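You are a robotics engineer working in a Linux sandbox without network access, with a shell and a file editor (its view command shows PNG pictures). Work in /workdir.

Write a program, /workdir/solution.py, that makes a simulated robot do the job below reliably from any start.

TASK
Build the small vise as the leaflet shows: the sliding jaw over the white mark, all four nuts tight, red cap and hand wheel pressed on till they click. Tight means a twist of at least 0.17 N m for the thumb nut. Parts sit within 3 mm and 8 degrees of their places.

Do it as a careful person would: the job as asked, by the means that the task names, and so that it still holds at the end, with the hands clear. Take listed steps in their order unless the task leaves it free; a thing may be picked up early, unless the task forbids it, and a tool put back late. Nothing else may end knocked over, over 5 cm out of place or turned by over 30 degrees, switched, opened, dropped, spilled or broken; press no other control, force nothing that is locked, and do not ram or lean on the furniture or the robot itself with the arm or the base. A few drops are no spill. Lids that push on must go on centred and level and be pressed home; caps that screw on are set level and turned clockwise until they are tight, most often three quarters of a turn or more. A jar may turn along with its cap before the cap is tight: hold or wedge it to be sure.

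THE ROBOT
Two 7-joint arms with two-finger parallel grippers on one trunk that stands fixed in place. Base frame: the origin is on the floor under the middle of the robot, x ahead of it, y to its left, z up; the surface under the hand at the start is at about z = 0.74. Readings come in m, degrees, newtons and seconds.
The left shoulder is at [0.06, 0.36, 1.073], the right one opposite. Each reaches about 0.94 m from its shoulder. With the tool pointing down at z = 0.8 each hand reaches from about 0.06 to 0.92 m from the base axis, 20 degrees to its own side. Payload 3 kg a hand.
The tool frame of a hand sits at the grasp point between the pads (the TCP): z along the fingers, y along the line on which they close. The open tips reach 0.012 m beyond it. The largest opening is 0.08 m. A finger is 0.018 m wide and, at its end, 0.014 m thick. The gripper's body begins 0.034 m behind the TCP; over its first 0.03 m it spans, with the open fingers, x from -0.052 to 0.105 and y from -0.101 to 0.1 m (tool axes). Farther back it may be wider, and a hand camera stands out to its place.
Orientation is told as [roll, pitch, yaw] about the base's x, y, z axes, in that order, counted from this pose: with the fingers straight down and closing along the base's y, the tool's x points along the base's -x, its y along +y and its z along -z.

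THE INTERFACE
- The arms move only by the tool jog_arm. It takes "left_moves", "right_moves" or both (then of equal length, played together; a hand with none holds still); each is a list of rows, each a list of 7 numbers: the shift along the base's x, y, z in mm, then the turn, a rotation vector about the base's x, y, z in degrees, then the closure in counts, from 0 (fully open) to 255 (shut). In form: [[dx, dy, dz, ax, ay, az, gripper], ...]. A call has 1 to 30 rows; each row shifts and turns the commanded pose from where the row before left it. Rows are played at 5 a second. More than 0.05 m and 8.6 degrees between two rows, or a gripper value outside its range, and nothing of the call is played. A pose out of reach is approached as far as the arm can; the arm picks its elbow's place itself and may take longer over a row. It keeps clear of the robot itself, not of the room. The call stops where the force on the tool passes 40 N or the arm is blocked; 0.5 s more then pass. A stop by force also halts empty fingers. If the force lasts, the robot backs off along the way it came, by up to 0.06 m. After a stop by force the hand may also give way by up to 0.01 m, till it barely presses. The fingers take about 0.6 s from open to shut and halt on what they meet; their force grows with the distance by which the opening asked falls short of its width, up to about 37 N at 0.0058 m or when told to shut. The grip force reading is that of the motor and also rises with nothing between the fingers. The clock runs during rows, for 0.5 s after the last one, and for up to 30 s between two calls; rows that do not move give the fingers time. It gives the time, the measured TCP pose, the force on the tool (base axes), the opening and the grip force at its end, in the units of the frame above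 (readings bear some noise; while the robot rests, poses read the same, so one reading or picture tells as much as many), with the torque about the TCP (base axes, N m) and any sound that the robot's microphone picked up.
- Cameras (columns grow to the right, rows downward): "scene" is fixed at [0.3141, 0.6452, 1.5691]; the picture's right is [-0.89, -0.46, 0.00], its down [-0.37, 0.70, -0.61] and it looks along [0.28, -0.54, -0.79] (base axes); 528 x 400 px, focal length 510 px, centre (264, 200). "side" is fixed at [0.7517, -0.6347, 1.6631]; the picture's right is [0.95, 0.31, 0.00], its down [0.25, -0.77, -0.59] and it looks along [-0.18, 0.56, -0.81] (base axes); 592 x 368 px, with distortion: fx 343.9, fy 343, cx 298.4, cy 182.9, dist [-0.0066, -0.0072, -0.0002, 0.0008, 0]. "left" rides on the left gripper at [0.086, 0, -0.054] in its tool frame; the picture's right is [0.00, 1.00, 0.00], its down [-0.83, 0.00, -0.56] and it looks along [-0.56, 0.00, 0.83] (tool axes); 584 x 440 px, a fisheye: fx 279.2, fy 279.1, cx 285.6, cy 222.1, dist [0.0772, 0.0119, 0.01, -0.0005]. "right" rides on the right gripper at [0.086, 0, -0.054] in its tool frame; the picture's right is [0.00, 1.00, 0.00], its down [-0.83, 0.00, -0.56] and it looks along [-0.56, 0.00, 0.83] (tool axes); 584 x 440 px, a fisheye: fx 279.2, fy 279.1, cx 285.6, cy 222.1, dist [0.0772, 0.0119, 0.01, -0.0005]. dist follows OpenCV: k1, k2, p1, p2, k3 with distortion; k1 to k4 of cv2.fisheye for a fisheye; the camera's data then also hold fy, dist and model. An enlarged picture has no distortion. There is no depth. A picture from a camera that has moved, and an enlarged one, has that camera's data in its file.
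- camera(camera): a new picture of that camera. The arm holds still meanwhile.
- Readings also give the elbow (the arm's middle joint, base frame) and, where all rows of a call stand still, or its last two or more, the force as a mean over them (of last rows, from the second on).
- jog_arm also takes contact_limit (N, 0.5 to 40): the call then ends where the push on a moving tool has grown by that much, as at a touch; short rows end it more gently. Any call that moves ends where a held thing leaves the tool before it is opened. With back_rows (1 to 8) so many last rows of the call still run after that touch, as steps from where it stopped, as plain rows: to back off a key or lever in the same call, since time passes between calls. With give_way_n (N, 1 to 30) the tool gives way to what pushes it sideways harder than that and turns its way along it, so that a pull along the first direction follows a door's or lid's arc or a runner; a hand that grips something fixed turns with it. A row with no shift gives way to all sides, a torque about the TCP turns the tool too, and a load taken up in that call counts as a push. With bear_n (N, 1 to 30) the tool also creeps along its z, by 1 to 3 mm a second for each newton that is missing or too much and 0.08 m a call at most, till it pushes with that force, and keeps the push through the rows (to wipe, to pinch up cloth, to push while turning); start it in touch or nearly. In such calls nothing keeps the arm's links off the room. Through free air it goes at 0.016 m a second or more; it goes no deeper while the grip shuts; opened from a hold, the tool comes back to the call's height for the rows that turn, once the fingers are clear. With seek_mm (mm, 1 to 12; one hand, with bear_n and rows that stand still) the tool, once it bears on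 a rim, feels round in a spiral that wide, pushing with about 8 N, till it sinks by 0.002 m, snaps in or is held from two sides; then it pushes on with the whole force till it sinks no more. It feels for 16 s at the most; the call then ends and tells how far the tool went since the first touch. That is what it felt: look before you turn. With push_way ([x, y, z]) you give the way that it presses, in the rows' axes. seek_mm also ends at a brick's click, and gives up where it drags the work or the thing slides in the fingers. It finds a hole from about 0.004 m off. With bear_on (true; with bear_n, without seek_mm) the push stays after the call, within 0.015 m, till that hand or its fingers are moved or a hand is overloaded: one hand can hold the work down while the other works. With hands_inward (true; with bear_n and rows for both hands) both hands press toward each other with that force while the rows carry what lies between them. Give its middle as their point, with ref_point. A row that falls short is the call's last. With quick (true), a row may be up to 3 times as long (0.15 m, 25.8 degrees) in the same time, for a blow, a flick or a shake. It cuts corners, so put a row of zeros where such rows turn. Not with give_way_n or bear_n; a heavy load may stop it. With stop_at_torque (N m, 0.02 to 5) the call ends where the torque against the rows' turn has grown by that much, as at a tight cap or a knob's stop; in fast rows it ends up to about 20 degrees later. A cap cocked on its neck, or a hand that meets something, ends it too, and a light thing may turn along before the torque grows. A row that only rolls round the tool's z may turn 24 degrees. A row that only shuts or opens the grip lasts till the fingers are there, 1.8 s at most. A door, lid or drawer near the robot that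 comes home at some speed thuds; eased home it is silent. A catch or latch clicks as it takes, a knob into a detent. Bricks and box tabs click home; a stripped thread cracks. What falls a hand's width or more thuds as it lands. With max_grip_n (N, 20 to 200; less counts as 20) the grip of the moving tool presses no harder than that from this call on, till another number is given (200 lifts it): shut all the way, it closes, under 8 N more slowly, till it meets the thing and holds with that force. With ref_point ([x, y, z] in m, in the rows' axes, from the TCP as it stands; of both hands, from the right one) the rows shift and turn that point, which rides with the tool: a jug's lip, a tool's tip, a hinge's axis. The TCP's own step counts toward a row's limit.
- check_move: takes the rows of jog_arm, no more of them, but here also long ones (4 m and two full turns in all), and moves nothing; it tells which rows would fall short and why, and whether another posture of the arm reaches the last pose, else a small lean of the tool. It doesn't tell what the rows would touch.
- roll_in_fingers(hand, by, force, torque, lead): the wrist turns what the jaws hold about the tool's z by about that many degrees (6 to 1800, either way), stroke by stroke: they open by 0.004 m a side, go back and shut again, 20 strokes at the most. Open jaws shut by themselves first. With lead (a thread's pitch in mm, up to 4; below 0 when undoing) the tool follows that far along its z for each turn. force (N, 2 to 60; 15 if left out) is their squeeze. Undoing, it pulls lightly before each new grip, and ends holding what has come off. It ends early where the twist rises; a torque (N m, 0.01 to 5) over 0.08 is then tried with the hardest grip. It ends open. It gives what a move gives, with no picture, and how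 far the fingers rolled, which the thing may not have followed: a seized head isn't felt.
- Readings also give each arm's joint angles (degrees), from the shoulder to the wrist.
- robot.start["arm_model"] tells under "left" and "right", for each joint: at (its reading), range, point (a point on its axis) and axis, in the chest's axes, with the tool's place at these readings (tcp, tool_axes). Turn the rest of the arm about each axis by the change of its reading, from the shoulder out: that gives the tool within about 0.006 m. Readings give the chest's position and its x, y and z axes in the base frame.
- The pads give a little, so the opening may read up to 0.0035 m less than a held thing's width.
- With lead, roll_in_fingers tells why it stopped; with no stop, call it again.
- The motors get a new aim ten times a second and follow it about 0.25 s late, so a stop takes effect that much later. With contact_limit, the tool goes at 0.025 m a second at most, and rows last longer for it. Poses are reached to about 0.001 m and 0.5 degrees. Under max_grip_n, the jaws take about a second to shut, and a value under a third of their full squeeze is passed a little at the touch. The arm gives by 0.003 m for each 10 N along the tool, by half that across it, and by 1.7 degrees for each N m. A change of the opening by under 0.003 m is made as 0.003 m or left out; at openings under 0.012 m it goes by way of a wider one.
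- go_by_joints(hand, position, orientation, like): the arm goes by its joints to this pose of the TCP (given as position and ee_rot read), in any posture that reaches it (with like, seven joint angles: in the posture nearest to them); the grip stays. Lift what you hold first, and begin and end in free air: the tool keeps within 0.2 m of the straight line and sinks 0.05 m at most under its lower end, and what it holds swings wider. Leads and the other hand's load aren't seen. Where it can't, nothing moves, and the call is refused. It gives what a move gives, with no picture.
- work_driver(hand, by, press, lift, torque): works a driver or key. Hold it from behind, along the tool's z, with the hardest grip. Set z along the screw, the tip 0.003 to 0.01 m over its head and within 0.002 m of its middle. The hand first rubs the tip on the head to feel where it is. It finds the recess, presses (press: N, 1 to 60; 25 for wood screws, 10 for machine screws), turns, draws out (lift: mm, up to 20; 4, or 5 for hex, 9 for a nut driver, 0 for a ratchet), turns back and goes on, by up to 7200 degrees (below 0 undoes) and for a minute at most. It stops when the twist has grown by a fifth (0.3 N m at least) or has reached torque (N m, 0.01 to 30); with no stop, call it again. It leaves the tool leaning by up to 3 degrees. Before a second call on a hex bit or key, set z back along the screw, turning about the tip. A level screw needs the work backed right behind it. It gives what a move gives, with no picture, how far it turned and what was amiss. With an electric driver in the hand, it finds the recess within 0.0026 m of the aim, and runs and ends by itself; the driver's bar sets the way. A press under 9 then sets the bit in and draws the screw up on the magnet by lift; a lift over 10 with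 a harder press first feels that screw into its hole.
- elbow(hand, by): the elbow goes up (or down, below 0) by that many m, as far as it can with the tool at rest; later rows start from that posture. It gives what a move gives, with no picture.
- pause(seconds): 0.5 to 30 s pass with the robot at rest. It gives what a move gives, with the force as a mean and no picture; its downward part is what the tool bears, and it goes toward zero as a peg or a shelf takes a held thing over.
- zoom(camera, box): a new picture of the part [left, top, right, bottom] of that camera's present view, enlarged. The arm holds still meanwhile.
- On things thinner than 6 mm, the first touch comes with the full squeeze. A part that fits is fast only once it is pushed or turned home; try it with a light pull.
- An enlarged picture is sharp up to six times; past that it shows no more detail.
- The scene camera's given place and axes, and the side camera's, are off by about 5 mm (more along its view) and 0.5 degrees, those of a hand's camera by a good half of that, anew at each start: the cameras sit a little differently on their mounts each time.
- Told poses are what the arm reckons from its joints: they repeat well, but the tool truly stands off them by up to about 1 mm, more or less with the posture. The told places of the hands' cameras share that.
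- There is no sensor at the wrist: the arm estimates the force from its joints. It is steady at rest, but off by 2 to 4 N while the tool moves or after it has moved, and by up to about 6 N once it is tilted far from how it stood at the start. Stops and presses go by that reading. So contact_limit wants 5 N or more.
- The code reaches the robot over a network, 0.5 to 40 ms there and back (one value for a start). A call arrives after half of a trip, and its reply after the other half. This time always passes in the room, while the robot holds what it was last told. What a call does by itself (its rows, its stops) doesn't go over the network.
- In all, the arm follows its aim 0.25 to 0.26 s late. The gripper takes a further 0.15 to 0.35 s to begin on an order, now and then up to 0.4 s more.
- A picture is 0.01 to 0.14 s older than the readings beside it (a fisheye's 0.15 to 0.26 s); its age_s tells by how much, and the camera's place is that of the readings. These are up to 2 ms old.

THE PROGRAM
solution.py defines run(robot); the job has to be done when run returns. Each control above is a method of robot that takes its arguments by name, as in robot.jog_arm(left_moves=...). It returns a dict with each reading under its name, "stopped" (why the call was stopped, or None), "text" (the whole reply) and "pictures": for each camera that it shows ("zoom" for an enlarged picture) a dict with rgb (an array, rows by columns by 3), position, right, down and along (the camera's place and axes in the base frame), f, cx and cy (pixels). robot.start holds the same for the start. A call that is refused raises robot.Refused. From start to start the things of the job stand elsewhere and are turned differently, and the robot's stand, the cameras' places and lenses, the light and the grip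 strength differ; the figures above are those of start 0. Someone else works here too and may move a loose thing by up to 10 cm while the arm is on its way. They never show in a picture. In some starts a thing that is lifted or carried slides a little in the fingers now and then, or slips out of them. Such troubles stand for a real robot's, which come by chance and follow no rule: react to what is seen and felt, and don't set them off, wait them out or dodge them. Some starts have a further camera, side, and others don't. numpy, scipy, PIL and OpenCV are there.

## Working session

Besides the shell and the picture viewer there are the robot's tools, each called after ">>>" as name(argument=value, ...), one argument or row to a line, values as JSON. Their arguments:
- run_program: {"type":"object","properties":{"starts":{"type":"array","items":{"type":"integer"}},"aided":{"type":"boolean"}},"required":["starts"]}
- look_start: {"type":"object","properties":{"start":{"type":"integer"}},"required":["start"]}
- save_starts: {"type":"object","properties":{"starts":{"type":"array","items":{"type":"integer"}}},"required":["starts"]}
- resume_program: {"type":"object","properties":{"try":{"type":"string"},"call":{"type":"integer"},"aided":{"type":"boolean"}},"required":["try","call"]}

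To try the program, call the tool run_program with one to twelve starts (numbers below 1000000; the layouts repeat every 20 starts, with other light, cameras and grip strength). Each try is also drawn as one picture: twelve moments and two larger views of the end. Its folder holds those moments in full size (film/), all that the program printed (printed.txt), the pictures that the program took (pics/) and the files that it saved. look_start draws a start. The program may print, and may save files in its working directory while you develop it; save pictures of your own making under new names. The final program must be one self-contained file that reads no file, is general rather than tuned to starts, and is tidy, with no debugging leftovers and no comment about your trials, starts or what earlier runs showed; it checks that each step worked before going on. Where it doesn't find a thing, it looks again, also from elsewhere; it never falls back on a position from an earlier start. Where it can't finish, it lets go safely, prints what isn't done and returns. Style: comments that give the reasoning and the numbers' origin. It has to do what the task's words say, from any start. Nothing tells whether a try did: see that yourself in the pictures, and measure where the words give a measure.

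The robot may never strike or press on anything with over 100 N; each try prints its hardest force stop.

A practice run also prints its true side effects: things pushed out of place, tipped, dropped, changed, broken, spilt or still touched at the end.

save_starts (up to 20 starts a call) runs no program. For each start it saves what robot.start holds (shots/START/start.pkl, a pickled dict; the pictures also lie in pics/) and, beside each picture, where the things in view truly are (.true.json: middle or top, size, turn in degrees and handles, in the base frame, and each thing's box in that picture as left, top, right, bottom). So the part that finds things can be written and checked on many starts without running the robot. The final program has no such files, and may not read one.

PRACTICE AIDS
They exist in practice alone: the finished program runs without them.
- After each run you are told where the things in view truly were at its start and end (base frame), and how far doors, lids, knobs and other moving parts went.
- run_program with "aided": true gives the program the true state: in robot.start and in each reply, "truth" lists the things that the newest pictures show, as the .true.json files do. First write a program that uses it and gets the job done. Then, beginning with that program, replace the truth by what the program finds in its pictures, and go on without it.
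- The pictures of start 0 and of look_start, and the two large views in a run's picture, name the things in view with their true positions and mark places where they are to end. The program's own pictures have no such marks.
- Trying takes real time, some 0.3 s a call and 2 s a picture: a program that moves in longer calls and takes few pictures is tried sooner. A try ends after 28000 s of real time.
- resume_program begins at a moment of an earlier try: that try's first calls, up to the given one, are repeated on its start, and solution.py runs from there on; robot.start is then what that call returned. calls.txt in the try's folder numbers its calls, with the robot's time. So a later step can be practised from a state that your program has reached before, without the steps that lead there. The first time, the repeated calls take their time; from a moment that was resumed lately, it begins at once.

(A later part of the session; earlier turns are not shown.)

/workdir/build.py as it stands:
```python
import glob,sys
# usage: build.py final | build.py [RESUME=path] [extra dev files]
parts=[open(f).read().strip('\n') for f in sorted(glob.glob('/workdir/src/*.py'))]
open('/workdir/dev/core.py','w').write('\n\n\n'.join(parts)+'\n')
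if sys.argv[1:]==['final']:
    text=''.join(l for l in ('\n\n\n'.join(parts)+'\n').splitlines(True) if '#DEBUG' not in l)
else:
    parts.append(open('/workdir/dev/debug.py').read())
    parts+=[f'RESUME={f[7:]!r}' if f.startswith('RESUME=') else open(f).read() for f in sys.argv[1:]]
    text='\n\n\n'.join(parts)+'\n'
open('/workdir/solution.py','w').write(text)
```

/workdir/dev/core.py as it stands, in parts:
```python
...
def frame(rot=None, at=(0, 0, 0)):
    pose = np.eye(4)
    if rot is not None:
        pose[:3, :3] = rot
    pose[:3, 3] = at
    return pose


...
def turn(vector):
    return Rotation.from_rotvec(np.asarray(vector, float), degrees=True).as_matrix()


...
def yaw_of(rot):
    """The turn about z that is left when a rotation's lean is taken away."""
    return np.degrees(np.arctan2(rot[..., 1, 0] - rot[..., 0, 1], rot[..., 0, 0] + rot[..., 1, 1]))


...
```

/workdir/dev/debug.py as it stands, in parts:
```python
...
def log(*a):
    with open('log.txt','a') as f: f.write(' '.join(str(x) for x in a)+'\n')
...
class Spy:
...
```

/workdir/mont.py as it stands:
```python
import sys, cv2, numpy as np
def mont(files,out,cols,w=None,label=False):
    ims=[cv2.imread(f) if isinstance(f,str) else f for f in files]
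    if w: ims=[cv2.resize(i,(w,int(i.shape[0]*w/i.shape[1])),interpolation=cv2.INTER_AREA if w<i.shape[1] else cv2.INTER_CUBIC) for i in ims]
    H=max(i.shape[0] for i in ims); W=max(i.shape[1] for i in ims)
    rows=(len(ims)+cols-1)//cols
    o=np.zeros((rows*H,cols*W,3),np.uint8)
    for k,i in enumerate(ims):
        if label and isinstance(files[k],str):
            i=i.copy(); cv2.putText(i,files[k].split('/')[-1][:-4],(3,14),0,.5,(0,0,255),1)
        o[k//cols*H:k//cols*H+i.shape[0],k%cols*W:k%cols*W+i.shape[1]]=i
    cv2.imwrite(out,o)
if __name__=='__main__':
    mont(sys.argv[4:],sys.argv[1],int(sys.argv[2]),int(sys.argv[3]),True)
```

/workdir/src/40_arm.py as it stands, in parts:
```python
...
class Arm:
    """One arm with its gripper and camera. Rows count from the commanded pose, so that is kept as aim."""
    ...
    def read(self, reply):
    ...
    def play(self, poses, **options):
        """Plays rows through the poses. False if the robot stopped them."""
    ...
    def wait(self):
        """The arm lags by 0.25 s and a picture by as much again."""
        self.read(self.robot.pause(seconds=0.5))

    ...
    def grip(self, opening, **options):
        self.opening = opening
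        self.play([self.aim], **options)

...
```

```bash
cd /workdir; cut -c1-260 runs/018_start11/log.txt | head -120
```

```text
STEP 0 spindle call 0 real 0 sim 0
SURVEY bed[504  41 779]/0/0.77 fittings board[ 511 -245  749]/0/0.93 jaw board[434 308 749]/0/0.79 nut[ 374 -290  764]/2/0.74 nut[ 507 -198  765]/2/0.72 nut[ 440 -238  765]/2/0.71 nut[ 483 -292  765]/3/0.69 cap[ 312 -216  748]/1/0.88 keep[362 200 764]/1/0.77 s
 move left spindle final cost 5.4 w 12 hold [  0.   7. -55.] pick [533.8  305.41 776.67] 0 put [529.53  29.09 782.23] 0
   inspect spindle moved [ 0.31 -0.36 -0.33] axis 0.5 up 90.5 share 0.42
     pic 1
   settled False [534.48 250.05 768.87] r[90.46  0.3   0.29]
 move left spindle final cost 5.8 w 12 hold [  0.   7. -55.] pick [534.12 304.99 776.31] 0 put [529.53  29.09 782.23] 0
  gripped n 68 pos [534.2 304.7 777.4] F [0.1 0.2 2.1] T [-0.24  0.1  -0.2 ] gap 11.6
   in hand [-0.28  0.24 -3.25] r[-0.15 -3.64  0.  ] 0.38 [0.24, 0.52, 0.5]
   vise [0.74 1.62 0.3 ] r[ 0.24 -0.2  -0.05] [0.7, 0.7, 0.47] z 740.3
     pic 2
   in hand [ 0.04 -0.01 -0.33] r[ 0.   -0.24 -0.02] 0.49 [0.29, 0.35, 0.49]
   vise [ 0.15 -0.4   0.06] r[-0.06 -0.13  0.02] [0.71, 0.71, 0.44] z 740.4
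     pic 3
  lined up n 78 pos [531.1  29.8 797.4] off [-0.18  0.1  -0.39] [ 0.18 -0.15  0.18] F [ 1.3  0.7 -1.6] T [-0.03 -0.02  0.01] gap 11.6
   # 79 jog_arm stopped in row 6 (left hand): the force on the tool changed by as much as was asked; the commanded pose now lies on the row's line, as far along as the tool got  
  advanced n 80 pos [531.1  29.6 791.4] off [-0.28 -0.06 11.11] [ 0.26  0.03 -0.02] F [-2.1  1.  -0.6] T [-0.14 -0.01 -0.13] gap 11.6
   # 81 jog_arm the left tool went since the first touch: [0.0, 0.0004, -0.0083] | stopped in row 5 (left hand): it sank and bears again, or is held from two sides; the commanded pose is now the measured one  
   # 82 jog_arm stopped in row 3 (left hand): the force on the tool changed by as much as was asked; the commanded pose now lies on the row's line, as far along as the tool got  
  advanced n 83 pos [530.8  30.1 783. ] off [-0.58  0.44  2.71] [0.3  0.57 0.07] F [ 1.3  0.  -1.3] T [-0.02  0.02 -0.12] gap 11.6
   in hand [ 0.56 -0.14 -0.09] r[ 0.04 -0.21  0.05] 0.36 [0.4, 0.22, 0.29]
   vise [-0.1   0.21  0.12] r[ 0.   -0.01 -0.09] [0.72, 0.72, 0.45] z 740.5
     pic 4
  lined up n 89 pos [531.3  29.1 797.1] off [ 0.61 -0.9  -0.68] [0.3  0.03 0.13] F [ 0.2  0.6 -1.3] T [-0.07  0.06 -0.16] gap 11.6
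   # 90 jog_arm stopped in row 6 (left hand): the force on the tool changed by as much as was asked; the commanded pose now lies on the row's line, as far along as the tool got  
  advanced n 91 pos [530.6  29.8 790.2] off [-0.19 -0.16  9.92] [ 0.17 -0.24  0.13] F [ 0.9  0.1 -0.4] T [-0.05  0.05 -0.1 ] gap 11.6
   # 92 jog_arm the left tool went since the first touch: [-0.0012, 0.0002, 0.0001] | stopped in row 5 (left hand): it sank and bears again, or is held from two sides; the commanded pose is now the measured one  
   # 93 jog_arm stopped in row 3 (left hand): the force on the tool changed by as much as was asked; the commanded pose now lies on the row's line, as far along as the tool got  
  advanced n 94 pos [529.9  29.7 782.3] off [-0.89 -0.26  2.02] [-0.   -0.38  0.22] F [ 1.3  0.9 -1.6] T [ 0.    0.11 -0.19] gap 11.6
   vise [-0.25 -0.23 -0.14] r[0.03 0.27 0.15] [0.78, 0.78, 0.51] z 740.4
   check [-0.02 -0.66 -1.78] tilt 1.0 [0.35, 0.32, 0.3, 0.26]
     pic 5
STEP 1 fixed jaw call 100 real 202 sim 118
 move left fixed jaw final cost 4.1 w 34 hold [ 1.    1.03 23.82] pick [344.93 415.14 780.4 ] 20 put [430.08  78.76 806.03] 20
   inspect fixed jaw moved [ 0.3  1.4 -0.2] axis 0.5 up 0.2 share 0.86
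     pic 6
   settled True [344.36 415.37 756.31] r[-0.05  0.12  5.63]
 move left fixed jaw final cost 4.1 w 34 hold [ 1.    1.03 23.82] pick [345.3  416.51 780.13] 20 put [430.08  78.76 806.03] 20
  gripped n 110 pos [345.5 416.7 779.5] F [ 0.8  0.8 -1.4] T [-0.08  0.04 -0.26] gap 34.2
   in hand [ 0.09 -0.01 -0.25] r[ 0.02  0.04 -0.02] 0.77 [0.77, 0.77, 0.47]
   vise [0.15 0.79 0.15] r[ 0.02  0.07 -0.  ] [0.64, 0.64, 0.64] z 740.5
     pic 7
   in hand [-0.01  0.03 -0.01] r[ 0.06 -0.   -0.03] 0.76 [0.75, 0.46, 0.76]
   vise [-0.1  -0.02 -0.14] r[-0.11 -0.02  0.  ] [0.61, 0.61, 0.43] z 740.4
     pic 8
  lined up n 119 pos [430.7  79.6 844.3] off [0.19 0.06 0.54] [-0.02  0.06  0.03] F [-0.2  0.5 -3.1] T [-0.02 -0.24 -0.25] gap 34.2
   # 120 jog_arm stopped in row 22 (left hand): the force on the tool changed by as much as was asked; the commanded pose now lies on the row's line, as far along as the tool got  
  advanced n 121 pos [431.4  79.6 806.1] off [0.87 0.09 0.84] [0.07 0.02 0.03] F [ 0.7  0.3 -2.5] T [ 0.01  0.09 -0.33] gap 34.2
   vise [ 0.08 -0.54 -0.59] r[-0.11  0.02  0.11] [0.59, 0.49, 0.59] z 739.8
   check [0.44 0.84 0.52] tilt 0.2 [0.81, 0.81, 0.8, 0.2]
     pic 9
STEP 2 keep call 127 real 254 sim 159
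 move right keep final cost 1.0 w 32 hold [ 0.  0. 17.] pick [362.06 200.06 773.96] 1 put [580.84   6.43 798.82] 0
   inspect keep moved [ 0.93  0.14 -1.41] axis 0.6 up 0.2 share 0.86
     pic 10
   settled True [362.86 200.14 755.8 ] r[ -0.02   0.01 -17.79]
 move right keep final cost 1.5 w 32 hold [ 0.  0. 17.] pick [362.86 200.14 772.8 ] 0 put [580.84   6.43 798.82] 0
  gripped n 139 pos [363.4 200.5 773.5] F [-1.7 -2.   2.5] T [ 0.19 -0.07 -0.02] gap 31.9
   in hand [-0.46  0.04 -0.58] r[ 0.18  0.32 -0.02] 0.72 [0.73, 0.73, 0.72]
   vise [-1.21 -0.91  0.58] r[0.19 0.08 0.18] [0.51, 0.41, 0.5] z 740.4
     pic 11
   in hand [ 0.12  0.02 -0.11] r[0.08 0.09 0.04] 0.74 [0.74, 0.74, 0.75]
   vise [0.74 0.   0.07] r[-0.04 -0.11 -0.22] [0.45, 0.41, 0.26] z 740.4
     pic 12
  lined up n 148 pos [580.1   5.9 821.7] off [ 0.09  0.14 -0.32] [-0.03  0.01 -0.11] F [-0.3 -0.3 -1.7] T [ 0.15  0.07 -0.19] gap 31.9
  advanced n 150 pos [580.6   6.8 799.3] off [ 0.57  1.05 -0.22] [-0.03  0.01 -0.11] F [-2.8  1.1  4.6] T [-0.24 -0.18  0.04] gap 31.9
   vise [-0.44  0.16 -0.23] r[-0.   -0.    0.14] [0.61, 0.61, 0.61] z 740.2
   check [ 0.47  0.2  -0.5 ] tilt 0.2 [0.76, 0.76, 0.7, 0.22]
     pic 13
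STEP 3 nut call 156 real 313 sim 207
 move right nut final cost 0.6 w 24 hold [ 0.  0. 17.] pick [ 507.64 -197.43  774.09] 2 put [416.61  54.39 834.8 ] 0
   inspect nut moved [ 1.21  0.41 -2.55] axis 0.8 up 0.8 share 0.67
     pic 14
   settled True [ 508.11 -197.52  755.87] r[  0.05   0.06 124.09]
 move right nut final cost 0.8 w 24 hold [ 0.  0. 17.] pick [ 508.13 -197.52  772.87] 0 put [416.61  54.39 834.8 ] 0
  gripped n 166 pos [ 508.4 -197.6  773.4] F [-0.7 -0.3  1. ] T [0.12 0.01 0.02] gap 23.8
   in hand [-0.57  0.   -0.2 ] r[-0.04 -0.03  0.  ] 0.65 [0.64, 0.65, 0.63]
   vise [1.06 0.75 0.04] r[0.1  0.08 0.04] [0.64, 0.64, 0.64] z 740.2
     pic 15
   in hand [ 0.02 -0.01 -0.01] r[-0.03  0.03  0.  ] 0.6 [0.48, 0.6, 0.61]
   vise [-0.23 -0.06  0.01] r[0.03 0.14 0.09] [0.67, 0.67, 0.46] z 740.2
     pic 16
  lined up n 175 pos [418.1  53.8 837.9] off [ 0.4   0.06 -0.32] [ 0.2  -0.18 -0.26] F [-0.3  1.3  0.6] T [-0.02  0.22 -0.04] gap 23.8
   # 176 jog_arm stopped in row 3 (right hand): the force on the tool changed by as much as was asked; the commanded pose now lies on the row's line, as far along as the tool got  
  advanced n 177 pos [417.7  54.2 835.8] off [0.01 0.45 0.38] [ 0.2  -0.18 -0.26] F [-0.7  1.3  0.6] T [0.06 0.13 0.01] gap 23.5
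   # 178 roll_in_fingers fingers rolled: 1050.0 | strokes: 7  
  rolled n 178 pos [417.8  54.9 832.8] off [0.11 1.13 3.08] [   0.55    1.33 -150.45] F [0.7 0.5 0. ] T [ 0.01  0.2  -0.06] gap 37.4
   # 179 roll_in_fingers fingers rolled: 900.0 | strokes: 6  
  rolled n 179 pos [417.7  54.6 831.8] off [0.01 0.83 2.08] [   0.64    1.04 -150.95] F [-0.3 -0.9  1.3] T [0.31 0.05 0.13] gap 37.4
   # 180 roll_in_fingers fingers rolled: 209.0 | strokes: 5 | stopped: the twist at the wrist rose to the torque asked for  
  rolled n 180 pos [417.8  54.4 831.2] off [0.11 0.63 1.48] [ 0.65 -0.25 38.24] F [-0.3  0.2 -1. ] T [ 0.06 -0.04  0.02] gap 37.1
   # 183 jog_arm stopped in row 20 (right hand): the torque grew by the amount asked; the commanded pose is now the measured one  
  twist -0.03 [0.2  0.14 0.04] turned [ -0.2    0.31 -28.1 ] False
   # 188 roll_in_fingers fingers rolled: 752.0 | strokes: 8 | stopped: the twist at the wrist rose to the torque asked for  
  rolled n 188 pos [417.9  53.8 832.8] off [0.21 0.03 3.08] [ 0.46 -0.31 46.04] F [-1.3 -0.4 -0.1] T [ 0.05  0.   -0.26] gap 37.4
   # 191 jog_arm stopped in row 3 (right hand): the torque grew by the amount asked; the commanded pose is now the measured one  
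  twist -0.15 [ 0.09  0.14 -0.01] turned [-0.  -0.  -0.8] False
   # 196 roll_in_fingers fingers rolled: 231.0 | strokes: 4 | stopped: the twist at the wrist rose to the torque asked for  
  rolled n 196 pos [417.7  54.5 834.6] off [0.01 0.73 4.88] [  0.34   0.   -28.26] F [-0.9 -0.7  0.6] T [ 0.16  0.   -0.09] gap 36.2
   # 199 jog_arm stopped in row 3 (right hand): the torque grew by the amount asked; the commanded pose is now the measured one  
  twist 0.12 [ 0.15 -0.23  0.  ] turned [-0.02 -0.14 -0.6 ] False
   # 204 roll_in_fingers fingers rolled: 266.0 | strokes: 10 | stopped: the twist at the wrist rose to the torque asked for  
  rolled n 204 pos [417.6  54.2 837.3] off [-0.09  0.43  7.58] [   0.15   -0.51 -101.06] F [0.  0.4 1.5] T [ 0.01  0.09 -0.06] gap 37.1
  twist 0.05 [-0.1   0.    0.16] turned [ -0.01  -0.37 -43.9 ] False
TROUBLE nut it does not get tight call 211
STEP 3 nut call 219 real 892 sim 631
SURVEY bed[503  42 779]/0/0.77 fittings board[ 510 -245  749]/0/0.92 jaw board[433 308 749]/0/0.90 nut[ 440 -238  765]/1/0.72 nut[ 374 -291  765]/2/0.71 nut[ 483 -291  765]/3/0.70 cap[ 312 -216  748]/1/0.87 sliding jaw[363 300 772]/0/0.76 face[387 347 768]/1/0
 move left nut final cost 0.6 w 24 hold [ 0.  0. 17.] pick [ 439.94 -237.75  774.36] 1 put [416.25  53.89 834.78] 0
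   inspect nut moved [ 1.05 -0.16 -2.42] axis 1.4 up 0.6 share 0.69
     pic 17
   settled True [ 440.75 -237.56  755.77] r[ 0.14 -0.03 35.49]
 move left nut final cost 1.0 w 24 hold [ 0.  0. 19.] pick [ 440.76 -237.6   774.77] 0 put [416.25  53.9  836.78] 0
  gripped n 282 pos [ 440.5 -237.6  775.4] F [1.  0.2 0.6] T [-0.15  0.01 -0.1 ] gap 23.2
   in hand [-0.36  0.01 -0.49] r[-0.06  0.17  0.  ] 0.69 [0.66, 0.69, 0.69]
   vise [0.73 1.25 0.14] r[ 0.23 -0.01  0.06] [0.49, 0.49, 0.16] z 740.2
     pic 18
   # 287 jog_arm stopped in row 2 (left hand): the force on the tool changed by as much as was asked; the commanded pose now lies on the row's line, as far along as the tool got  
TROUBLE nut it met something over its seat call 287
   # 290 jog_arm stopped in row 9 (left hand): the force on the tool changed by as much as was asked; the commanded pose now lies on the row's line, as far along as the tool got  
STEP 3 nut call 296 real 1032 sim 727
```

```bash
cd /workdir && python mont.py pics/m.png 3 560 runs/018_start11/d00[1-5]* runs/018_start0/d002*; for s in 0 2 3; do echo == $s; grep -v "pic \|settled\|the force on the tool changed" runs/018_start$s/log.txt | cut -c1-200 | head -24; done
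```

```text
== 0
STEP 0 spindle call 0 real 0 sim 0
SURVEY bed[665 -23 780]/0/0.70 fittings board[ 549 -346  748]/0/0.87 jaw board[583 215 748]/0/0.52 nut[ 552 -317  765]/1/0.71 nut[ 562 -269  765]/2/0.71 cap[ 554 -383  764]/1/0.85 nut[ 488 -283  765]/
 move left spindle final cost 4.2 w 12 hold [  0.   7. -55.] pick [682.47 201.56 777.15] 0 put [642.9   -5.6  782.86] 0
   inspect spindle moved [ 0.42  0.35 -0.63] axis 0.5 up 90.6 share 0.44
 move left spindle final cost 4.2 w 12 hold [  0.   7. -55.] pick [682.87 201.86 776.5 ] 1 put [642.9   -5.6  782.86] 0
  gripped n 68 pos [682.3 202.3 777.5] F [-0.9  0.   1.1] T [-0.31  0.11  0.32] gap 11.4
   in hand [ 0.38  0.26 -0.09] r[-0.15  0.5  -0.27] 0.48 [0.29, 0.45, 0.29]
   vise [ 0.09 -0.16 -0.37] r[ 0.22 -0.34 -0.08] [0.71, 0.71, 0.46] z 740.3
   in hand [ 0.3  -0.21 -3.86] r[ 0.07 -3.74  0.05] 0.41 [0.29, 0.43, 0.47]
   vise [0.32 0.08 0.03] r[-0.04 -0.05  0.08] [0.7, 0.7, 0.46] z 740.4
  lined up n 77 pos [643.7  -5.9 796.5] off [ 0.06  0.12 -0.76] [ 0.18 -0.09 -0.02] F [ 0.3  0.9 -1.3] T [-0.31  0.24  0.35] gap 11.4
  advanced n 79 pos [643.9  -6.2 783.5] off [ 0.32 -0.26  3.74] [-0.27  0.15  0.01] F [-0.1  0.2  0.4] T [-0.25 -0.1   0.21] gap 11.4
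   # 80 jog_arm the left tool went since the first touch: [-0.0011, 0.0004, 0.0002] | stopped in row 5 (left hand): it sank and bears again, or is held from two sides; the commanded pose is now the me
  advanced n 82 pos [643.1  -5.9 783.4] off [-0.48  0.04  3.64] [-0.22 -0.28  0.3 ] F [0.1 0.2 0.3] T [-0.2  -0.2   0.21] gap 11.4
   in hand [ 0.96  0.14 -1.81] r[-0.02 -6.28  0.03] 0.32 [0.21, 0.5, 0.5]
   vise [-0.35 -0.31 -0.03] r[-0.02  0.06  0.05] [0.69, 0.69, 0.46] z 740.3
  lined up n 88 pos [644.1  -6.3 795.7] off [-0.35  0.21  0.45] [-0.27 -0.01 -0.05] F [-0.4 -0.4 -0.7] T [-0.1  -0.03  0.46] gap 11.4
  advanced n 90 pos [644.7  -6.8 784.3] off [ 0.29 -0.37  6.55] [ 0.01  0.02 -0.08] F [-0.1 -0.4  1.6] T [-0.07 -0.03  0.32] gap 11.4
   # 91 jog_arm the left tool went since the first touch: [-0.0012, 0.0006, -0.0002] | stopped in row 5 (left hand): it sank and bears again, or is held from two sides; the commanded pose is now the m
  advanced n 93 pos [643.9  -6.5 784.2] off [-0.51 -0.07  6.45] [-0.22 -0.43  0.3 ] F [-0.2  0.3  0.7] T [-0.18 -0.21  0.38] gap 11.4
   in hand [-0.26 -0.19  2.41] r[ 0.03 -3.72  0.06] 0.24 [0.39, 0.43, 0.26]
   vise [-0.1  -0.04  0.13] r[-0.02  0.08 -0.03] [0.68, 0.68, 0.54] z 740.5
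  lined up n 99 pos [644.8  -5.9 798. ] off [-0.05  0.64  0.27] [ 0.04 -0.31 -0.18] F [ 0.1 -0.4 -0.9] T [-0.15 -0.06  0.31] gap 11.4
  advanced n 101 pos [645.4  -7.2 784.3] off [ 0.57 -0.73  4.07] [0.06 0.18 0.29] F [-0.5 -0.2  1.6] T [-0.21 -0.04  0.25] gap 11.4
== 2
STEP 0 spindle call 0 real 0 sim 0
SURVEY bed[647 -29 780]/0/0.68 fittings board[ 584 -279  748]/0/0.88 jaw board[608 244 748]/0/0.68 nut[ 590 -278  764]/2/0.70 nut[ 566 -323  764]/1/0.70 nut[ 444 -214  751]/45/0.67 fixed jaw[502 349 7
 move left spindle final cost 7.1 w 12 hold [  0.   7. -55.] pick [708.34 223.95 776.39] 15 put [675.27 -33.58 782.67] 0
   inspect spindle moved [-0.06  0.25 -0.91] axis 1.0 up 90.9 share 0.41
 move left spindle final cost 9.2 w 12 hold [  0.   7. -95.] pick [712.67 264.67 772.99] 0 put [635.89 -26.57 782.73] 0
  gripped n 68 pos [712.4 265.4 773.8] F [ 3.  -1.   1.3] T [0.04 0.21 0.05] gap 11.3
   in hand [ 0.17 -0.4  -0.12] r[0.22 0.82 0.25] 0.32 [0.31, 0.21, 0.26]
   vise [0.71 0.4  0.06] r[ 0.11 -0.23 -0.07] [0.79, 0.79, 0.65] z 740.6
   in hand [ 0.64  0.1  -4.77] r[-0.03 -0.99 -0.39] 0.28 [0.33, 0.48, 0.19]
   vise [ 0.42 -0.13 -0.13] r[-0.04  0.02 -0.01] [0.78, 0.78, 0.75] z 740.4
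  lined up n 78 pos [636.1 -26.3 796.1] off [0.74 0.28 0.05] [-0.11 -0.1   0.01] F [ 2.2  0.9 -1.2] T [-0.09  0.3   0.11] gap 11.3
  advanced n 80 pos [635.3 -26.2 779.4] off [-0.1   0.36  0.85] [-0.13 -0.2   0.11] F [ 1.2  0.7 -0.4] T [-0.12  0.16  0.04] gap 11.3
   vise [0.23 0.26 0.01] r[-0.04  0.02 -0.02] [0.79, 0.79, 0.79] z 740.5
   check [-0.28 -0.16  0.31] tilt 0.5 [0.37, 0.35, 0.34, 0.34]
STEP 1 fixed jaw call 86 real 176 sim 102
 move left fixed jaw final cost 0.7 w 34 hold [ 1.  0. 24.] pick [498.71 346.5  780.48] 1 put [566.67 -13.6  806.31] 0
   inspect fixed jaw moved [0.39 0.51 0.27] axis 0.7 up 0.3 share 0.85
 move left fixed jaw final cost 0.7 w 34 hold [ 1.  0. 24.] pick [499.16 347.02 780.54] 0 put [566.67 -13.6  806.31] 0
  gripped n 96 pos [498.4 347.6 781. ] F [ 1.4 -1.   0.4] T [-0.05  0.18  0.07] gap 34.1
   in hand [ 0.09  0.1  -0.39] r[ 0.01 -0.01 -0.08] 0.78 [0.78, 0.78, 0.78]
   vise [-0.07 -0.28 -0.56] r[-0.01  0.09  0.01] [0.53, 0.59, 0.53] z 739.9
   in hand [0.01 0.02 0.01] r[ 0.18 -0.01  0.  ] 0.78 [0.78, 0.78, 0.78]
   vise [-0.71 -0.25  0.03] r[-0.    0.01 -0.07] [0.64, 0.64, 0.46] z 739.9
  lined up n 105 pos [565.9 -12.8 844.6] off [-0.07  0.3   0.09] [ 0.35 -0.08 -0.17] F [ 0.4 -0.2  0.1] T [0.06 0.12 0.01] gap 34.1
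== 3
STEP 0 spindle call 0 real 0 sim 0
SURVEY bed[695 -96 780]/0/0.80 fittings board[ 650 -335  748]/0/0.86 jaw board[630 215 748]/0/0.64 nut[ 674 -237  749]/1/0.73 nut[ 527 -356  764]/3/0.71 nut[ 756 -301  766]/1/0.68 nut[ 618 -378  765]/
 move left spindle final cost 6.0 w 12 hold [  0.   7. -55.] pick [730.69 211.69 776.78] 0 put [ 674.2  -115.91  782.66] 0
   inspect spindle moved [-0.66  0.79 -0.18] axis 0.1 up 90.1 share 0.48
 move left spindle final cost 6.0 w 12 hold [  0.   7. -55.] pick [730.02 212.47 776.59] 0 put [ 674.2  -115.91  782.66] 0
  gripped n 68 pos [730.9 212.  776.4] F [-0.7  0.7  0.6] T [-0.02  0.07 -0.06] gap 11.8
   in hand [ 0.23 -0.27  0.49] r[ 0.13 -1.35  0.2 ] 0.46 [0.31, 0.45, 0.33]
   vise [ 0.83 -0.49 -0.45] r[-0.25 -0.23 -0.18] [0.79, 0.78, 0.51] z 740.1
   in hand [ 0.03 -0.09  0.16] r[ 0.05 -0.07 -0.02] 0.44 [0.31, 0.4, 0.33]
   vise [-0.04 -0.14  0.02] r[ 0.05 -0.   -0.01] [0.74, 0.74, 0.47] z 740.1
  lined up n 77 pos [ 673.1 -115.8  800.1] off [ 0.12 -0.05 -0.19] [ 0.07  0.04 -0.04] F [ 1.5  0.7 -1.4] T [-0.12  0.19 -0.11] gap 11.8
  advanced n 79 pos [ 673.1 -115.9  782. ] off [ 0.13 -0.12 -0.79] [ 0.2  -0.11 -0.04] F [0.1 1.  2.7] T [-0.01 -0.1  -0.05] gap 11.8
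   vise [-0.56  0.17 -0.23] r[0.02 0.12 0.04] [0.84, 0.84, 0.57] z 739.9
   check [-0.06 -0.4  -0.07] tilt 0.1 [0.37, 0.39, 0.33, 0.25]
STEP 1 fixed jaw call 85 real 175 sim 96
 move left fixed jaw final cost 2.5 w 34 hold [ 1.  0. 24.] pick [519.25 329.6  780.76] 0 put [755.16 -39.31 805.88] 0
   inspect fixed jaw moved [-0.51 -0.51 -0.13] axis 0.3 up 0.2 share 0.92
 move left fixed jaw final cost 2.5 w 34 hold [ 1.  0. 24.] pick [518.81 329.15 780.44] 0 put [755.16 -39.31 805.88] 0
  gripped n 95 pos [518.9 328.5 781.1] F [-0.1 -0.6 -0.2] T [ 0.18  0.03 -0.1 ] gap 33.9
   in hand [ 0.31  0.11 -0.17] r[0.18 0.11 0.03] 0.82 [0.82, 0.82, 0.82]
   vise [-0.09 -1.11  0.42] r[-0.05  0.03 -0.01] [0.65, 0.65, 0.19] z 740.3
   in hand [ 0.03  0.01 -0.02] r[0.05 0.01 0.01] 0.84 [0.84, 0.84, 0.8]
   vise [ 0.25  0.31 -0.28] r[-0.03 -0.01  0.03] [0.69, 0.69, 0.58] z 740.0
  lined up n 104 pos [754.3 -38.6 844.7] off [-0.3   0.58 -0.31] [ 0.03 -0.02 -0.16] F [-0.4  0.  -1.9] T [-0.02 -0.11 -0.05] gap 33.9
```

View /workdir/pics/m.png

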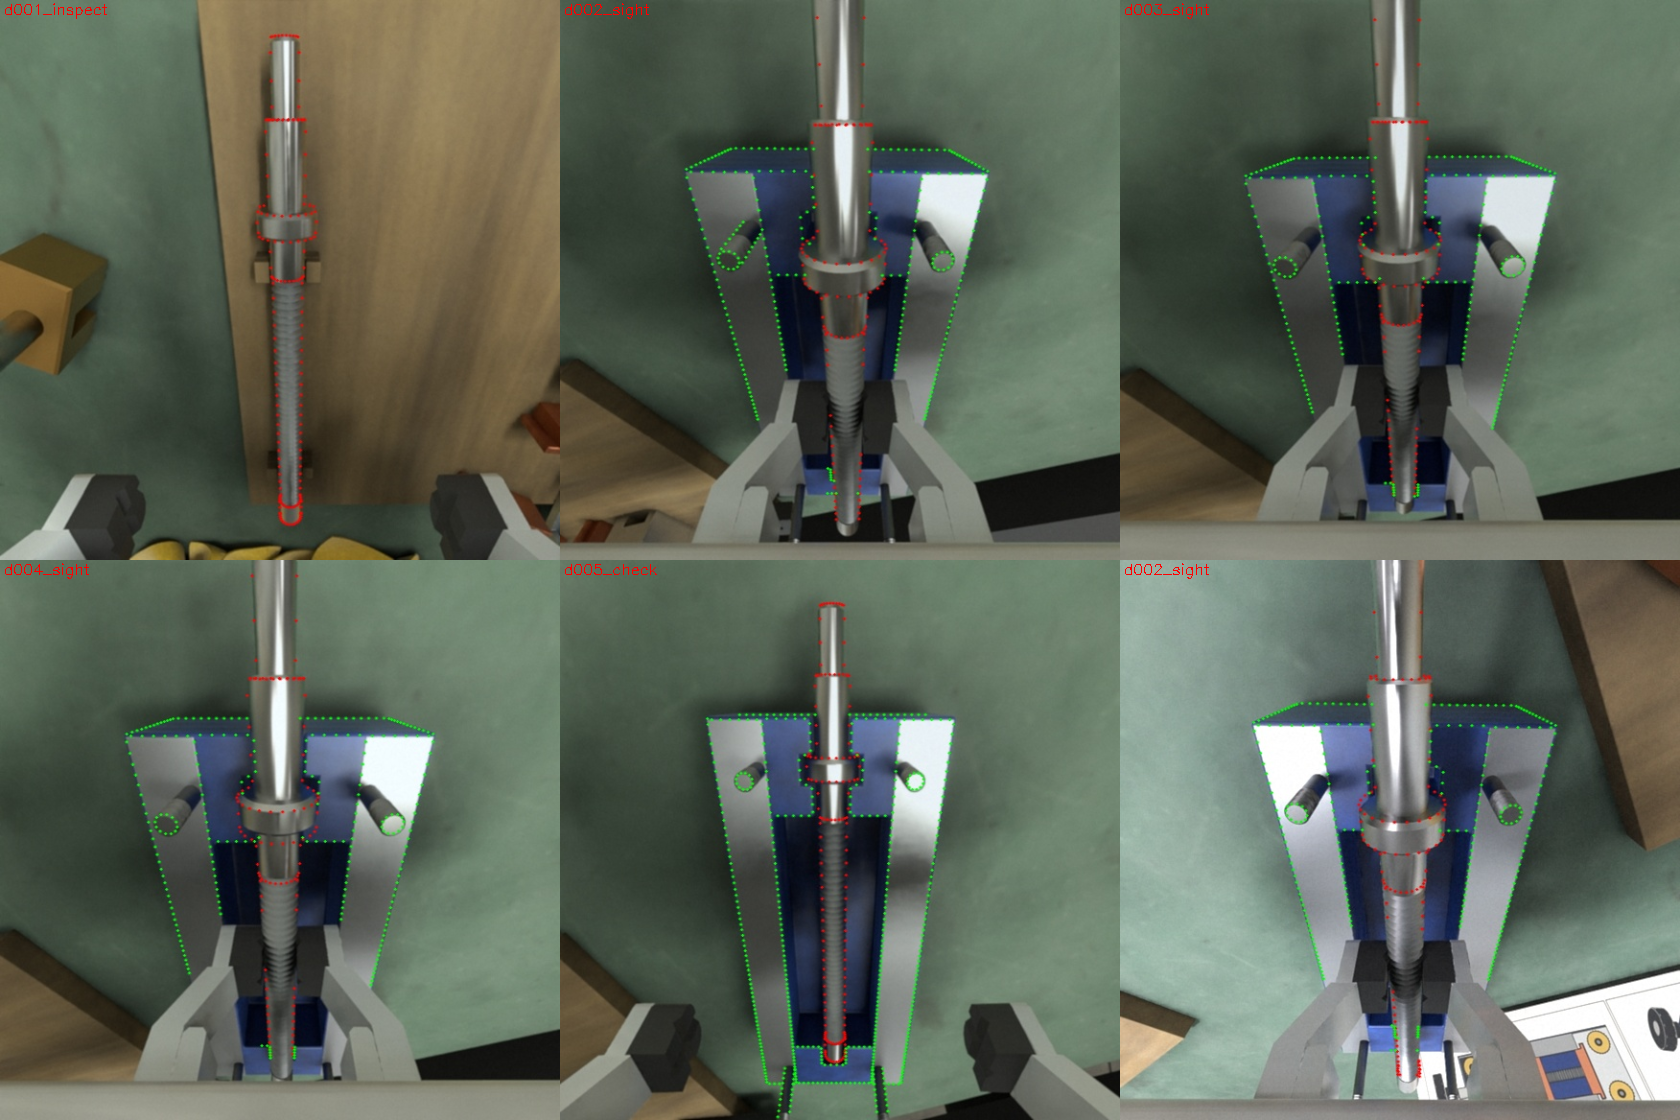

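```bash
cd /workdir && df -h . | tail -1 && cat > dev/e7.py <<'E'
def run(robot):
    r=Spy(robot); a=Arm(r,'right'); 
    def T(n=8):
        v=[]
        for _ in range(n): a.wait(); v.append(a.torque)
        return np.array(v)
    def nut():
        r.zoom(camera='right',box=[200,150,380,330]); return [(t['centre'],t.get('yaw'),t.get('tilt')) for t in r.truth if t['name']=='thumb nut' and t['centre'][2]>.8]
    v=T(12); log('open',v[:,2],v.mean(0),v.std(0),nut()); log(a.text)
    a.read(r.pause(seconds=5)); log('long',a.torque); a.read(r.pause(seconds=5)); log('long',a.torque); a.read(r.pause(seconds=5)); log('long',a.torque)
    a.grip(0); v=T(); log('shut',v[:,2],v.mean(0),a.gap,nut())
    for k in range(14):
        a.play([a.aim@frame(turn(1.5*Z)),a.aim@frame(turn(3*Z))]); v=T(6); log(k,round(yaw_of(a.pose),1),round(yaw_of(a.aim),1),v[:,2],v.mean(0),nut())
    a.grip(36); v=T(); log('open',v[:,2],v.mean(0),nut())
E
python build.py dev/e7.py
```

```text
/dev/vda        252G  3.4G   78G   5% /
```

>>> resume_program(
  try="018_start11",
  call=180,
  aided=true,
)

```text
start 11: the program ran to its end; ended at 549 s after 148 calls; force stops 0; side effects: none; picture: runs/019_start11/film.png
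truly, at the start (base frame, m): blue vise bed middle [0.505, 0.042, 0.779], turned -25.0 degrees; vise spindle middle [0.534, 0.309, 0.77], turned -180.0 degrees; bronze saddle middle [0.633, 0.287, 0.773], turned -26.0 degrees; fixed jaw middle [0.349, 0.415, 0.771], turned 6.0 degrees; sliding jaw middle [0.364, 0.301, 0.771], turned -90.0 degrees; spindle keep middle [0.363, 0.201, 0.763], turned 162.0 degrees; copper jaw face middle [0.387, 0.348, 0.768], turned -96.0 degrees; copper jaw face middle [0.414, 0.409, 0.768], turned 62.0 degrees; thumb nut middle [0.508, -0.197, 0.763], turned 32.0 degrees; thumb nut middle [0.441, -0.237, 0.763], turned 168.0 degrees; thumb nut middle [0.375, -0.29, 0.763], turned 109.0 degrees; thumb nut middle [0.484, -0.291, 0.763], turned 11.0 degrees; retaining cap middle [0.313, -0.216, 0.747], turned 14.0 degrees; hand wheel middle [0.579, -0.303, 0.774], turned -90.0 degrees; fittings board middle [0.511, -0.244, 0.748], turned -104.0 degrees; jaw board middle [0.434, 0.308, 0.754], turned -90.0 degrees
truly, at the end (base frame, m): blue vise bed middle [0.505, 0.042, 0.779], turned -25.0 degrees; vise spindle middle [0.527, 0.031, 0.775], turned -115.0 degrees; bronze saddle middle [0.633, 0.287, 0.773], turned -26.0 degrees; fixed jaw middle [0.434, 0.076, 0.797], turned -25.0 degrees; sliding jaw middle [0.364, 0.301, 0.771], turned -90.0 degrees; spindle keep middle [0.58, 0.007, 0.789], turned 155.0 degrees; copper jaw face middle [0.387, 0.348, 0.768], turned -96.0 degrees; copper jaw face middle [0.414, 0.409, 0.768], turned 62.0 degrees; thumb nut middle [0.418, 0.055, 0.819], turned 40.0 degrees; thumb nut middle [0.441, -0.237, 0.763], turned 168.0 degrees; thumb nut middle [0.375, -0.29, 0.763], turned 109.0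 degrees; thumb nut middle [0.484, -0.291, 0.763], turned 11.0 degrees; retaining cap middle [0.313, -0.216, 0.747], turned 14.0 degrees; hand wheel middle [0.579, -0.303, 0.774], turned -67.0 degrees; jaw board middle [0.434, 0.308, 0.754], turned -90.0 degrees; fittings board middle [0.511, -0.244, 0.748], turned -104.0 degrees
```

```bash
cd /workdir && cut -c1-260 runs/019_start11/log.txt; for s in 0 2 3; do echo == $s; grep  "roll\|twist\|torque\|TROUBLE\|reach\|route" runs/018_start$s/log.txt | cut -c1-230 | head -44; done
```

```text
open [0.02 0.03 0.02 0.   0.01 0.01 0.   0.01 0.   0.   0.   0.  ] [ 0.07 -0.06  0.01] [0.01 0.01 0.01] [([0.418, 0.055, 0.819], 44.0, 0)]
time: 416.0
left_position: [0.4196, 0.5195, 1.1017]
left_ee_rot: [-0.2, 0.1, -0.4]
left_wrist_force: [1.9, 0.7, 0.0]
left_mean force: [1.87, 0.68, 0.11]
left_wrist_torque: [-0.06, 0.15, -0.14]
left_finger_gap: 0.08
left_grasp_force: 0.1
left_joint angles: [-144.5, 46.4, 130.9, 140.4, -34.0, 76.8, 5.4]
left_elbow: [-0.0599, 0.522, 1.33]
right_position: [0.4179, 0.0546, 0.8312]
right_ee_rot: [-0.1, -0.8, 103.1]
right_wrist_force: [-0.3, 0.2, -1.0]
right_mean force: [-0.44, 0.19, -0.98]
right_wrist_torque: [0.09, -0.06, 0.0]
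right_finger_gap: 0.0371
right_grasp_force: 0.0
right_joint angles: [35.2, 23.5, 13.1, 127.9, -9.5, 29.0, -47.6]
right_elbow: [0.212, -0.23, 1.331]
chest position: [-0.0, -0.0001, 1.073]
chest axes: [[1.0, 0.0, 0.0], [0.0, 1.0, 0.0], [0.0, 0.0, 1.0]]
long [ 0.06 -0.06  0.01]
long [ 0.06 -0.05  0.01]
long [ 0.09 -0.05  0.01]
shut [-0.04  0.11  0.01  0.01  0.11  0.16  0.08  0.15] [ 0.09 -0.07  0.07] 24.1 [([0.418, 0.055, 0.819], 44.0, 0)]
0 100.3 91.9 [-0.08 -0.19 -0.05 -0.1  -0.09 -0.12] [ 0.2  -0.17 -0.1 ] [([0.418, 0.055, 0.819], 44.0, 0)]
1 97.3 94.9 [ 0.03 -0.17 -0.16 -0.17 -0.17 -0.02] [ 0.02  0.12 -0.11] [([0.418, 0.055, 0.819], 44.0, 0)]
2 94.2 97.9 [-0.13 -0.05 -0.21 -0.05 -0.08 -0.23] [ 0.07 -0.02 -0.12] [([0.418, 0.055, 0.819], 44.0, 0)]
3 91.0 100.9 [-0.06 -0.01 -0.07  0.02 -0.12 -0.08] [-0.06  0.02 -0.05] [([0.418, 0.055, 0.819], 44.0, 0)]
4 88.2 103.9 [-0.07 -0.09 -0.24 -0.09 -0.14 -0.22] [ 0.07  0.07 -0.14] [([0.418, 0.055, 0.819], 44.0, 0)]
5 85.0 106.9 [-0.07  0.    0.05 -0.09  0.03  0.  ] [ 0.1   0.12 -0.01] [([0.418, 0.055, 0.819], 45.0, 0)]
6 82.2 109.9 [-0.3  -0.24 -0.37 -0.31 -0.38 -0.22] [-0.07 -0.08 -0.3 ] [([0.418, 0.055, 0.819], 45.0, 0)]
7 79.3 112.9 [ 0.11  0.14  0.14 -0.06  0.14 -0.02] [ 0.14 -0.21  0.07] [([0.418, 0.055, 0.819], 44.0, 0)]
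8 76.4 115.9 [0.21 0.21 0.2  0.19 0.16 0.12] [0.19 0.21 0.18] [([0.418, 0.055, 0.819], 43.0, 0)]
9 73.6 118.9 [0.14 0.05 0.14 0.   0.13 0.13] [ 0.07 -0.01  0.1 ] [([0.418, 0.055, 0.819], 41.0, 0)]
10 98.6 121.9 [ 0.16  0.01  0.11 -0.03  0.14  0.17] [ 0.07 -0.02  0.09] [([0.418, 0.055, 0.819], 41.0, 0)]
11 120.5 124.9 [-0.07 -0.12 -0.16 -0.15 -0.12 -0.12] [ 0.16 -0.07 -0.12] [([0.418, 0.055, 0.819], 40.0, 0)]
12 105.4 127.9 [ 0.15  0.11 -0.07 -0.07 -0.02  0.08] [-0.12  0.01  0.03] [([0.418, 0.055, 0.819], 40.0, 0)]
13 74.2 130.9 [ 0.    0.06  0.03 -0.03 -0.02  0.01] [-0.09  0.    0.01] [([0.418, 0.055, 0.819], 40.0, 0)]
open [-0.06 -0.07 -0.05 -0.04 -0.05 -0.07 -0.08 -0.06] [-0.11  0.1  -0.06] [([0.418, 0.055, 0.819], 40.0, 0)]
== 0
TROUBLE spindle it does not go in call 105
   # 270 roll_in_fingers fingers rolled: 1020.0 | strokes: 7  
  rolled n 270 pos [747.3 -55.2 834. ] off [0.66 0.53 4.06] [   0.96    0.48 -120.74] F [0.7 3.1 1.1] T [-0.24  0.11 -0.03] gap 37.4
   # 271 roll_in_fingers fingers rolled: 900.0 | strokes: 6  
  rolled n 271 pos [747.3 -56.2 832.2] off [ 0.66 -0.47  2.26] [   1.27   -0.33 -121.34] F [1.  2.3 1.2] T [-0.21  0.18 -0.12] gap 37.4
   # 272 roll_in_fingers fingers rolled: 249.0 | strokes: 5 | stopped: the twist at the wrist rose to the torque asked for  
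  rolled n 272 pos [747.2 -55.4 831.5] off [0.56 0.33 1.56] [ 0.36 -1.02 25.36] F [1.5 1.6 0.7] T [-0.02  0.22 -0.07] gap 37.3
   # 275 jog_arm stopped in row 4 (right hand): the torque grew by the amount asked; the commanded pose is now the measured one  
  twist -0.17 [-0.13  0.1   0.05] turned [-0.04  0.14 -4.  ] False
   # 306 roll_in_fingers fingers rolled: 1040.0 | strokes: 7  
  rolled n 306 pos [715.1 -95.4 833.5] off [0.81 1.03 4.25] [   2.52    1.45 -140.33] F [-0.2  1.1  1.4] T [-0.19 -0.05 -0.05] gap 37.4
   # 307 roll_in_fingers fingers rolled: 900.0 | strokes: 6  
  rolled n 307 pos [714.7 -96.4 831.6] off [0.41 0.03 2.35] [   2.49    1.15 -140.83] F [1.4 3.  2.1] T [-0.25  0.11 -0.11] gap 37.4
   # 308 roll_in_fingers fingers rolled: 238.0 | strokes: 5 | stopped: the twist at the wrist rose to the torque asked for  
  rolled n 308 pos [714.6 -96.3 830.3] off [0.31 0.13 1.05] [ 0.88 -1.1  12.15] F [-0.6  1.8  1.2] T [-0.07 -0.04 -0.04] gap 37.3
   # 311 jog_arm stopped in row 4 (right hand): the torque grew by the amount asked; the commanded pose is now the measured one  
  twist -0.04 [-0.18  0.04 -0.21] turned [ 0.07  0.07 -3.1 ] False
   # 316 roll_in_fingers fingers rolled: 135.0 | strokes: 5 | stopped: the twist at the wrist rose to the torque asked for  
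  rolled n 316 pos [714.5 -96.  833.2] off [0.21 0.43 3.95] [  1.34   0.42 -63.73] F [0.4 1.3 1.1] T [-0.15  0.05 -0.1 ] gap 37.1
   # 319 jog_arm stopped in row 2 (right hand): the torque grew by the amount asked; the commanded pose is now the measured one  
  twist 0.05 [ 0.06 -0.05 -0.11] turned [-0.18  0.09 -0.5 ] False
   # 324 roll_in_fingers fingers rolled: 532.0 | strokes: 5 | stopped: the twist at the wrist rose to the torque asked for  
  rolled n 324 pos [714.6 -96.4 834.9] off [0.31 0.03 5.65] [ 0.08 -0.58  4.65] F [0.1 1.6 1.7] T [-0.08  0.03 -0.01] gap 36.3
   # 327 jog_arm stopped in row 28 (right hand): the torque grew by the amount asked; the commanded pose is now the measured one  
  twist 0.01 [0.12 0.06 0.2 ] turned [  0.65   0.58 -40.68] False
   # 332 roll_in_fingers fingers rolled: 140.0 | strokes: 2 | stopped: the grip shut on nothing  
  rolled n 332 pos [711.  -99.6 839.5] off [-3.29 -3.17 10.25] [-0.42 -1.31 44.34] F [-1.2  2.3  1.5] T [-0.21 -0.06 -0.17] gap 0.0
TROUBLE nut it does not get tight call 332
TROUBLE nut it met something over its seat call 404
TROUBLE nut it does not go in call 510
== 2
TROUBLE nut the arm was stopped on its way call 154
   # 233 roll_in_fingers fingers rolled: 1070.0 | strokes: 7  
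  rolled n 233 pos [560.8 -39.6 834.3] off [0.05 0.08 4.47] [   0.49    1.4  -170.6 ] F [-1.8 -0.6  1. ] T [ 0.08 -0.28  0.01] gap 37.7
   # 234 roll_in_fingers fingers rolled: 900.0 | strokes: 6  
  rolled n 234 pos [560.7 -39.5 833.7] off [-0.05  0.18  3.87] [   0.81    2.24 -170.99] F [-1.5 -0.9  0.2] T [ 0.16 -0.28 -0.01] gap 37.2
   # 235 roll_in_fingers fingers rolled: 371.0 | strokes: 6 | stopped: the twist at the wrist rose to the torque asked for  
  rolled n 235 pos [560.7 -39.6 833.5] off [-0.05  0.08  3.67] [  0.36  -0.   -12.3 ] F [-1.5  0.9 -1.2] T [-0.02 -0.23 -0.03] gap 36.7
   # 238 jog_arm stopped in row 18 (right hand): the torque grew by the amount asked; the commanded pose is now the measured one  
  twist 0.09 [ 0.   -0.16 -0.06] turned [  0.04   0.43 -25.2 ] False
   # 243 roll_in_fingers fingers rolled: 591.0 | strokes: 8 | stopped: the twist at the wrist rose to the torque asked for  
  rolled n 243 pos [559.7 -40.5 836.5] off [-1.05 -0.82  6.67] [  0.42   0.28 -38.  ] F [-1.1 -2.3 -2.1] T [ 0.31 -0.21  0.1 ] gap 37.9
   # 246 jog_arm stopped in row 3 (right hand): the torque grew by the amount asked; the commanded pose is now the measured one  
  twist 0.03 [ 0.38 -0.04  0.03] turned [-0.09 -0.04 -1.3 ] False
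   # 251 roll_in_fingers fingers rolled: 0.0 | strokes: 0 | stopped: the jaws are shut, and hold nothing  
  rolled n 251 pos [559.2 -39.7 839.2] off [-1.55 -0.02  9.37] [  0.35   0.2  -37.9 ] F [-1.2  0.8 -1.1] T [ 0.01 -0.22 -0.02] gap 0.2
   # 252 roll_in_fingers fingers rolled: 0.0 | strokes: 0 | stopped: the jaws are shut, and hold nothing  
  rolled n 252 pos [559.2 -39.7 839.2] off [-1.55 -0.02  9.37] [  0.35   0.2  -37.9 ] F [-1.2  0.9 -1.1] T [ 0.   -0.22 -0.02] gap 0.2
TROUBLE nut it does not get tight call 252
TROUBLE nut it met something over its seat call 324
== 3
   # 164 roll_in_fingers fingers rolled: 1020.0 | strokes: 7  
  rolled n 164 pos [737.1 -19.9 834.6] off [0.29 0.83 3.62] [   0.19   -0.2  -120.66] F [ 1.1 -0.4  0. ] T [0.04 0.17 0.07] gap 36.4
   # 165 roll_in_fingers fingers rolled: 900.0 | strokes: 6  
  rolled n 165 pos [737.3 -20.4 833.5] off [0.49 0.33 2.52] [  -0.43    0.25 -121.27] F [-0.7 -1.   1.9] T [0.06 0.11 0.05] gap 37.2
   # 166 roll_in_fingers fingers rolled: 256.0 | strokes: 5 | stopped: the twist at the wrist rose to the torque asked for  
  rolled n 166 pos [737.2 -20.4 833. ] off [0.39 0.33 2.02] [-0.52  0.63 20.03] F [ 1.1 -0.7 -0.6] T [0.12 0.23 0.06] gap 37.0
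   # 169 jog_arm stopped in row 3 (right hand): the torque grew by the amount asked; the commanded pose is now the measured one  
  twist 0.13 [0.18 0.29 0.13] turned [ 0.  -0.  -2.8] False
   # 174 roll_in_fingers fingers rolled: 122.0 | strokes: 6 | stopped: the twist at the wrist rose to the torque asked for  
  rolled n 174 pos [737.  -20.6 835.4] off [0.19 0.13 4.42] [   0.13   -0.34 -129.96] F [ 0.5 -1.   0.4] T [0.11 0.25 0.04] gap 36.4
  twist 0.19 [0.16 0.31 0.04] turned [  0.8   -0.59 -32.  ] False
   # 180 jog_arm right hand out of reach, approached as far as the arm can: row 1 (row 1: joint 7 at its end (1 is at the shoulder); short by 0.001 m and 8.0 degrees) [-20.9, -28.2, -2.7, 142.5, -1.6, 65.9, -22.7] [66.1, 91.6, -87
   # 182 roll_in_fingers fingers rolled: 195.0 | strokes: 6  
  rolled n 182 pos [727.6 -25.3 836.8] off [-9.21 -4.57  5.82] [-0.58  0.68 -6.17] F [ 1.1 -0.1  0.9] T [-0.05  0.32  0.  ] gap 36.4
   # 183 roll_in_fingers fingers rolled: 98.0 | strokes: 3 | stopped: the grip shut on nothing  
  rolled n 183 pos [730.4 -33.7 837.5] off [ -6.41 -12.97   6.52] [-1.37  0.69 47.63] F [ 2.2  0.3 -1. ] T [-0.12  0.47 -0.07] gap 0.0
TROUBLE nut it does not get tight call 183
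TROUBLE nut it did not come up call 251
TROUBLE nut it did not come up call 323
```

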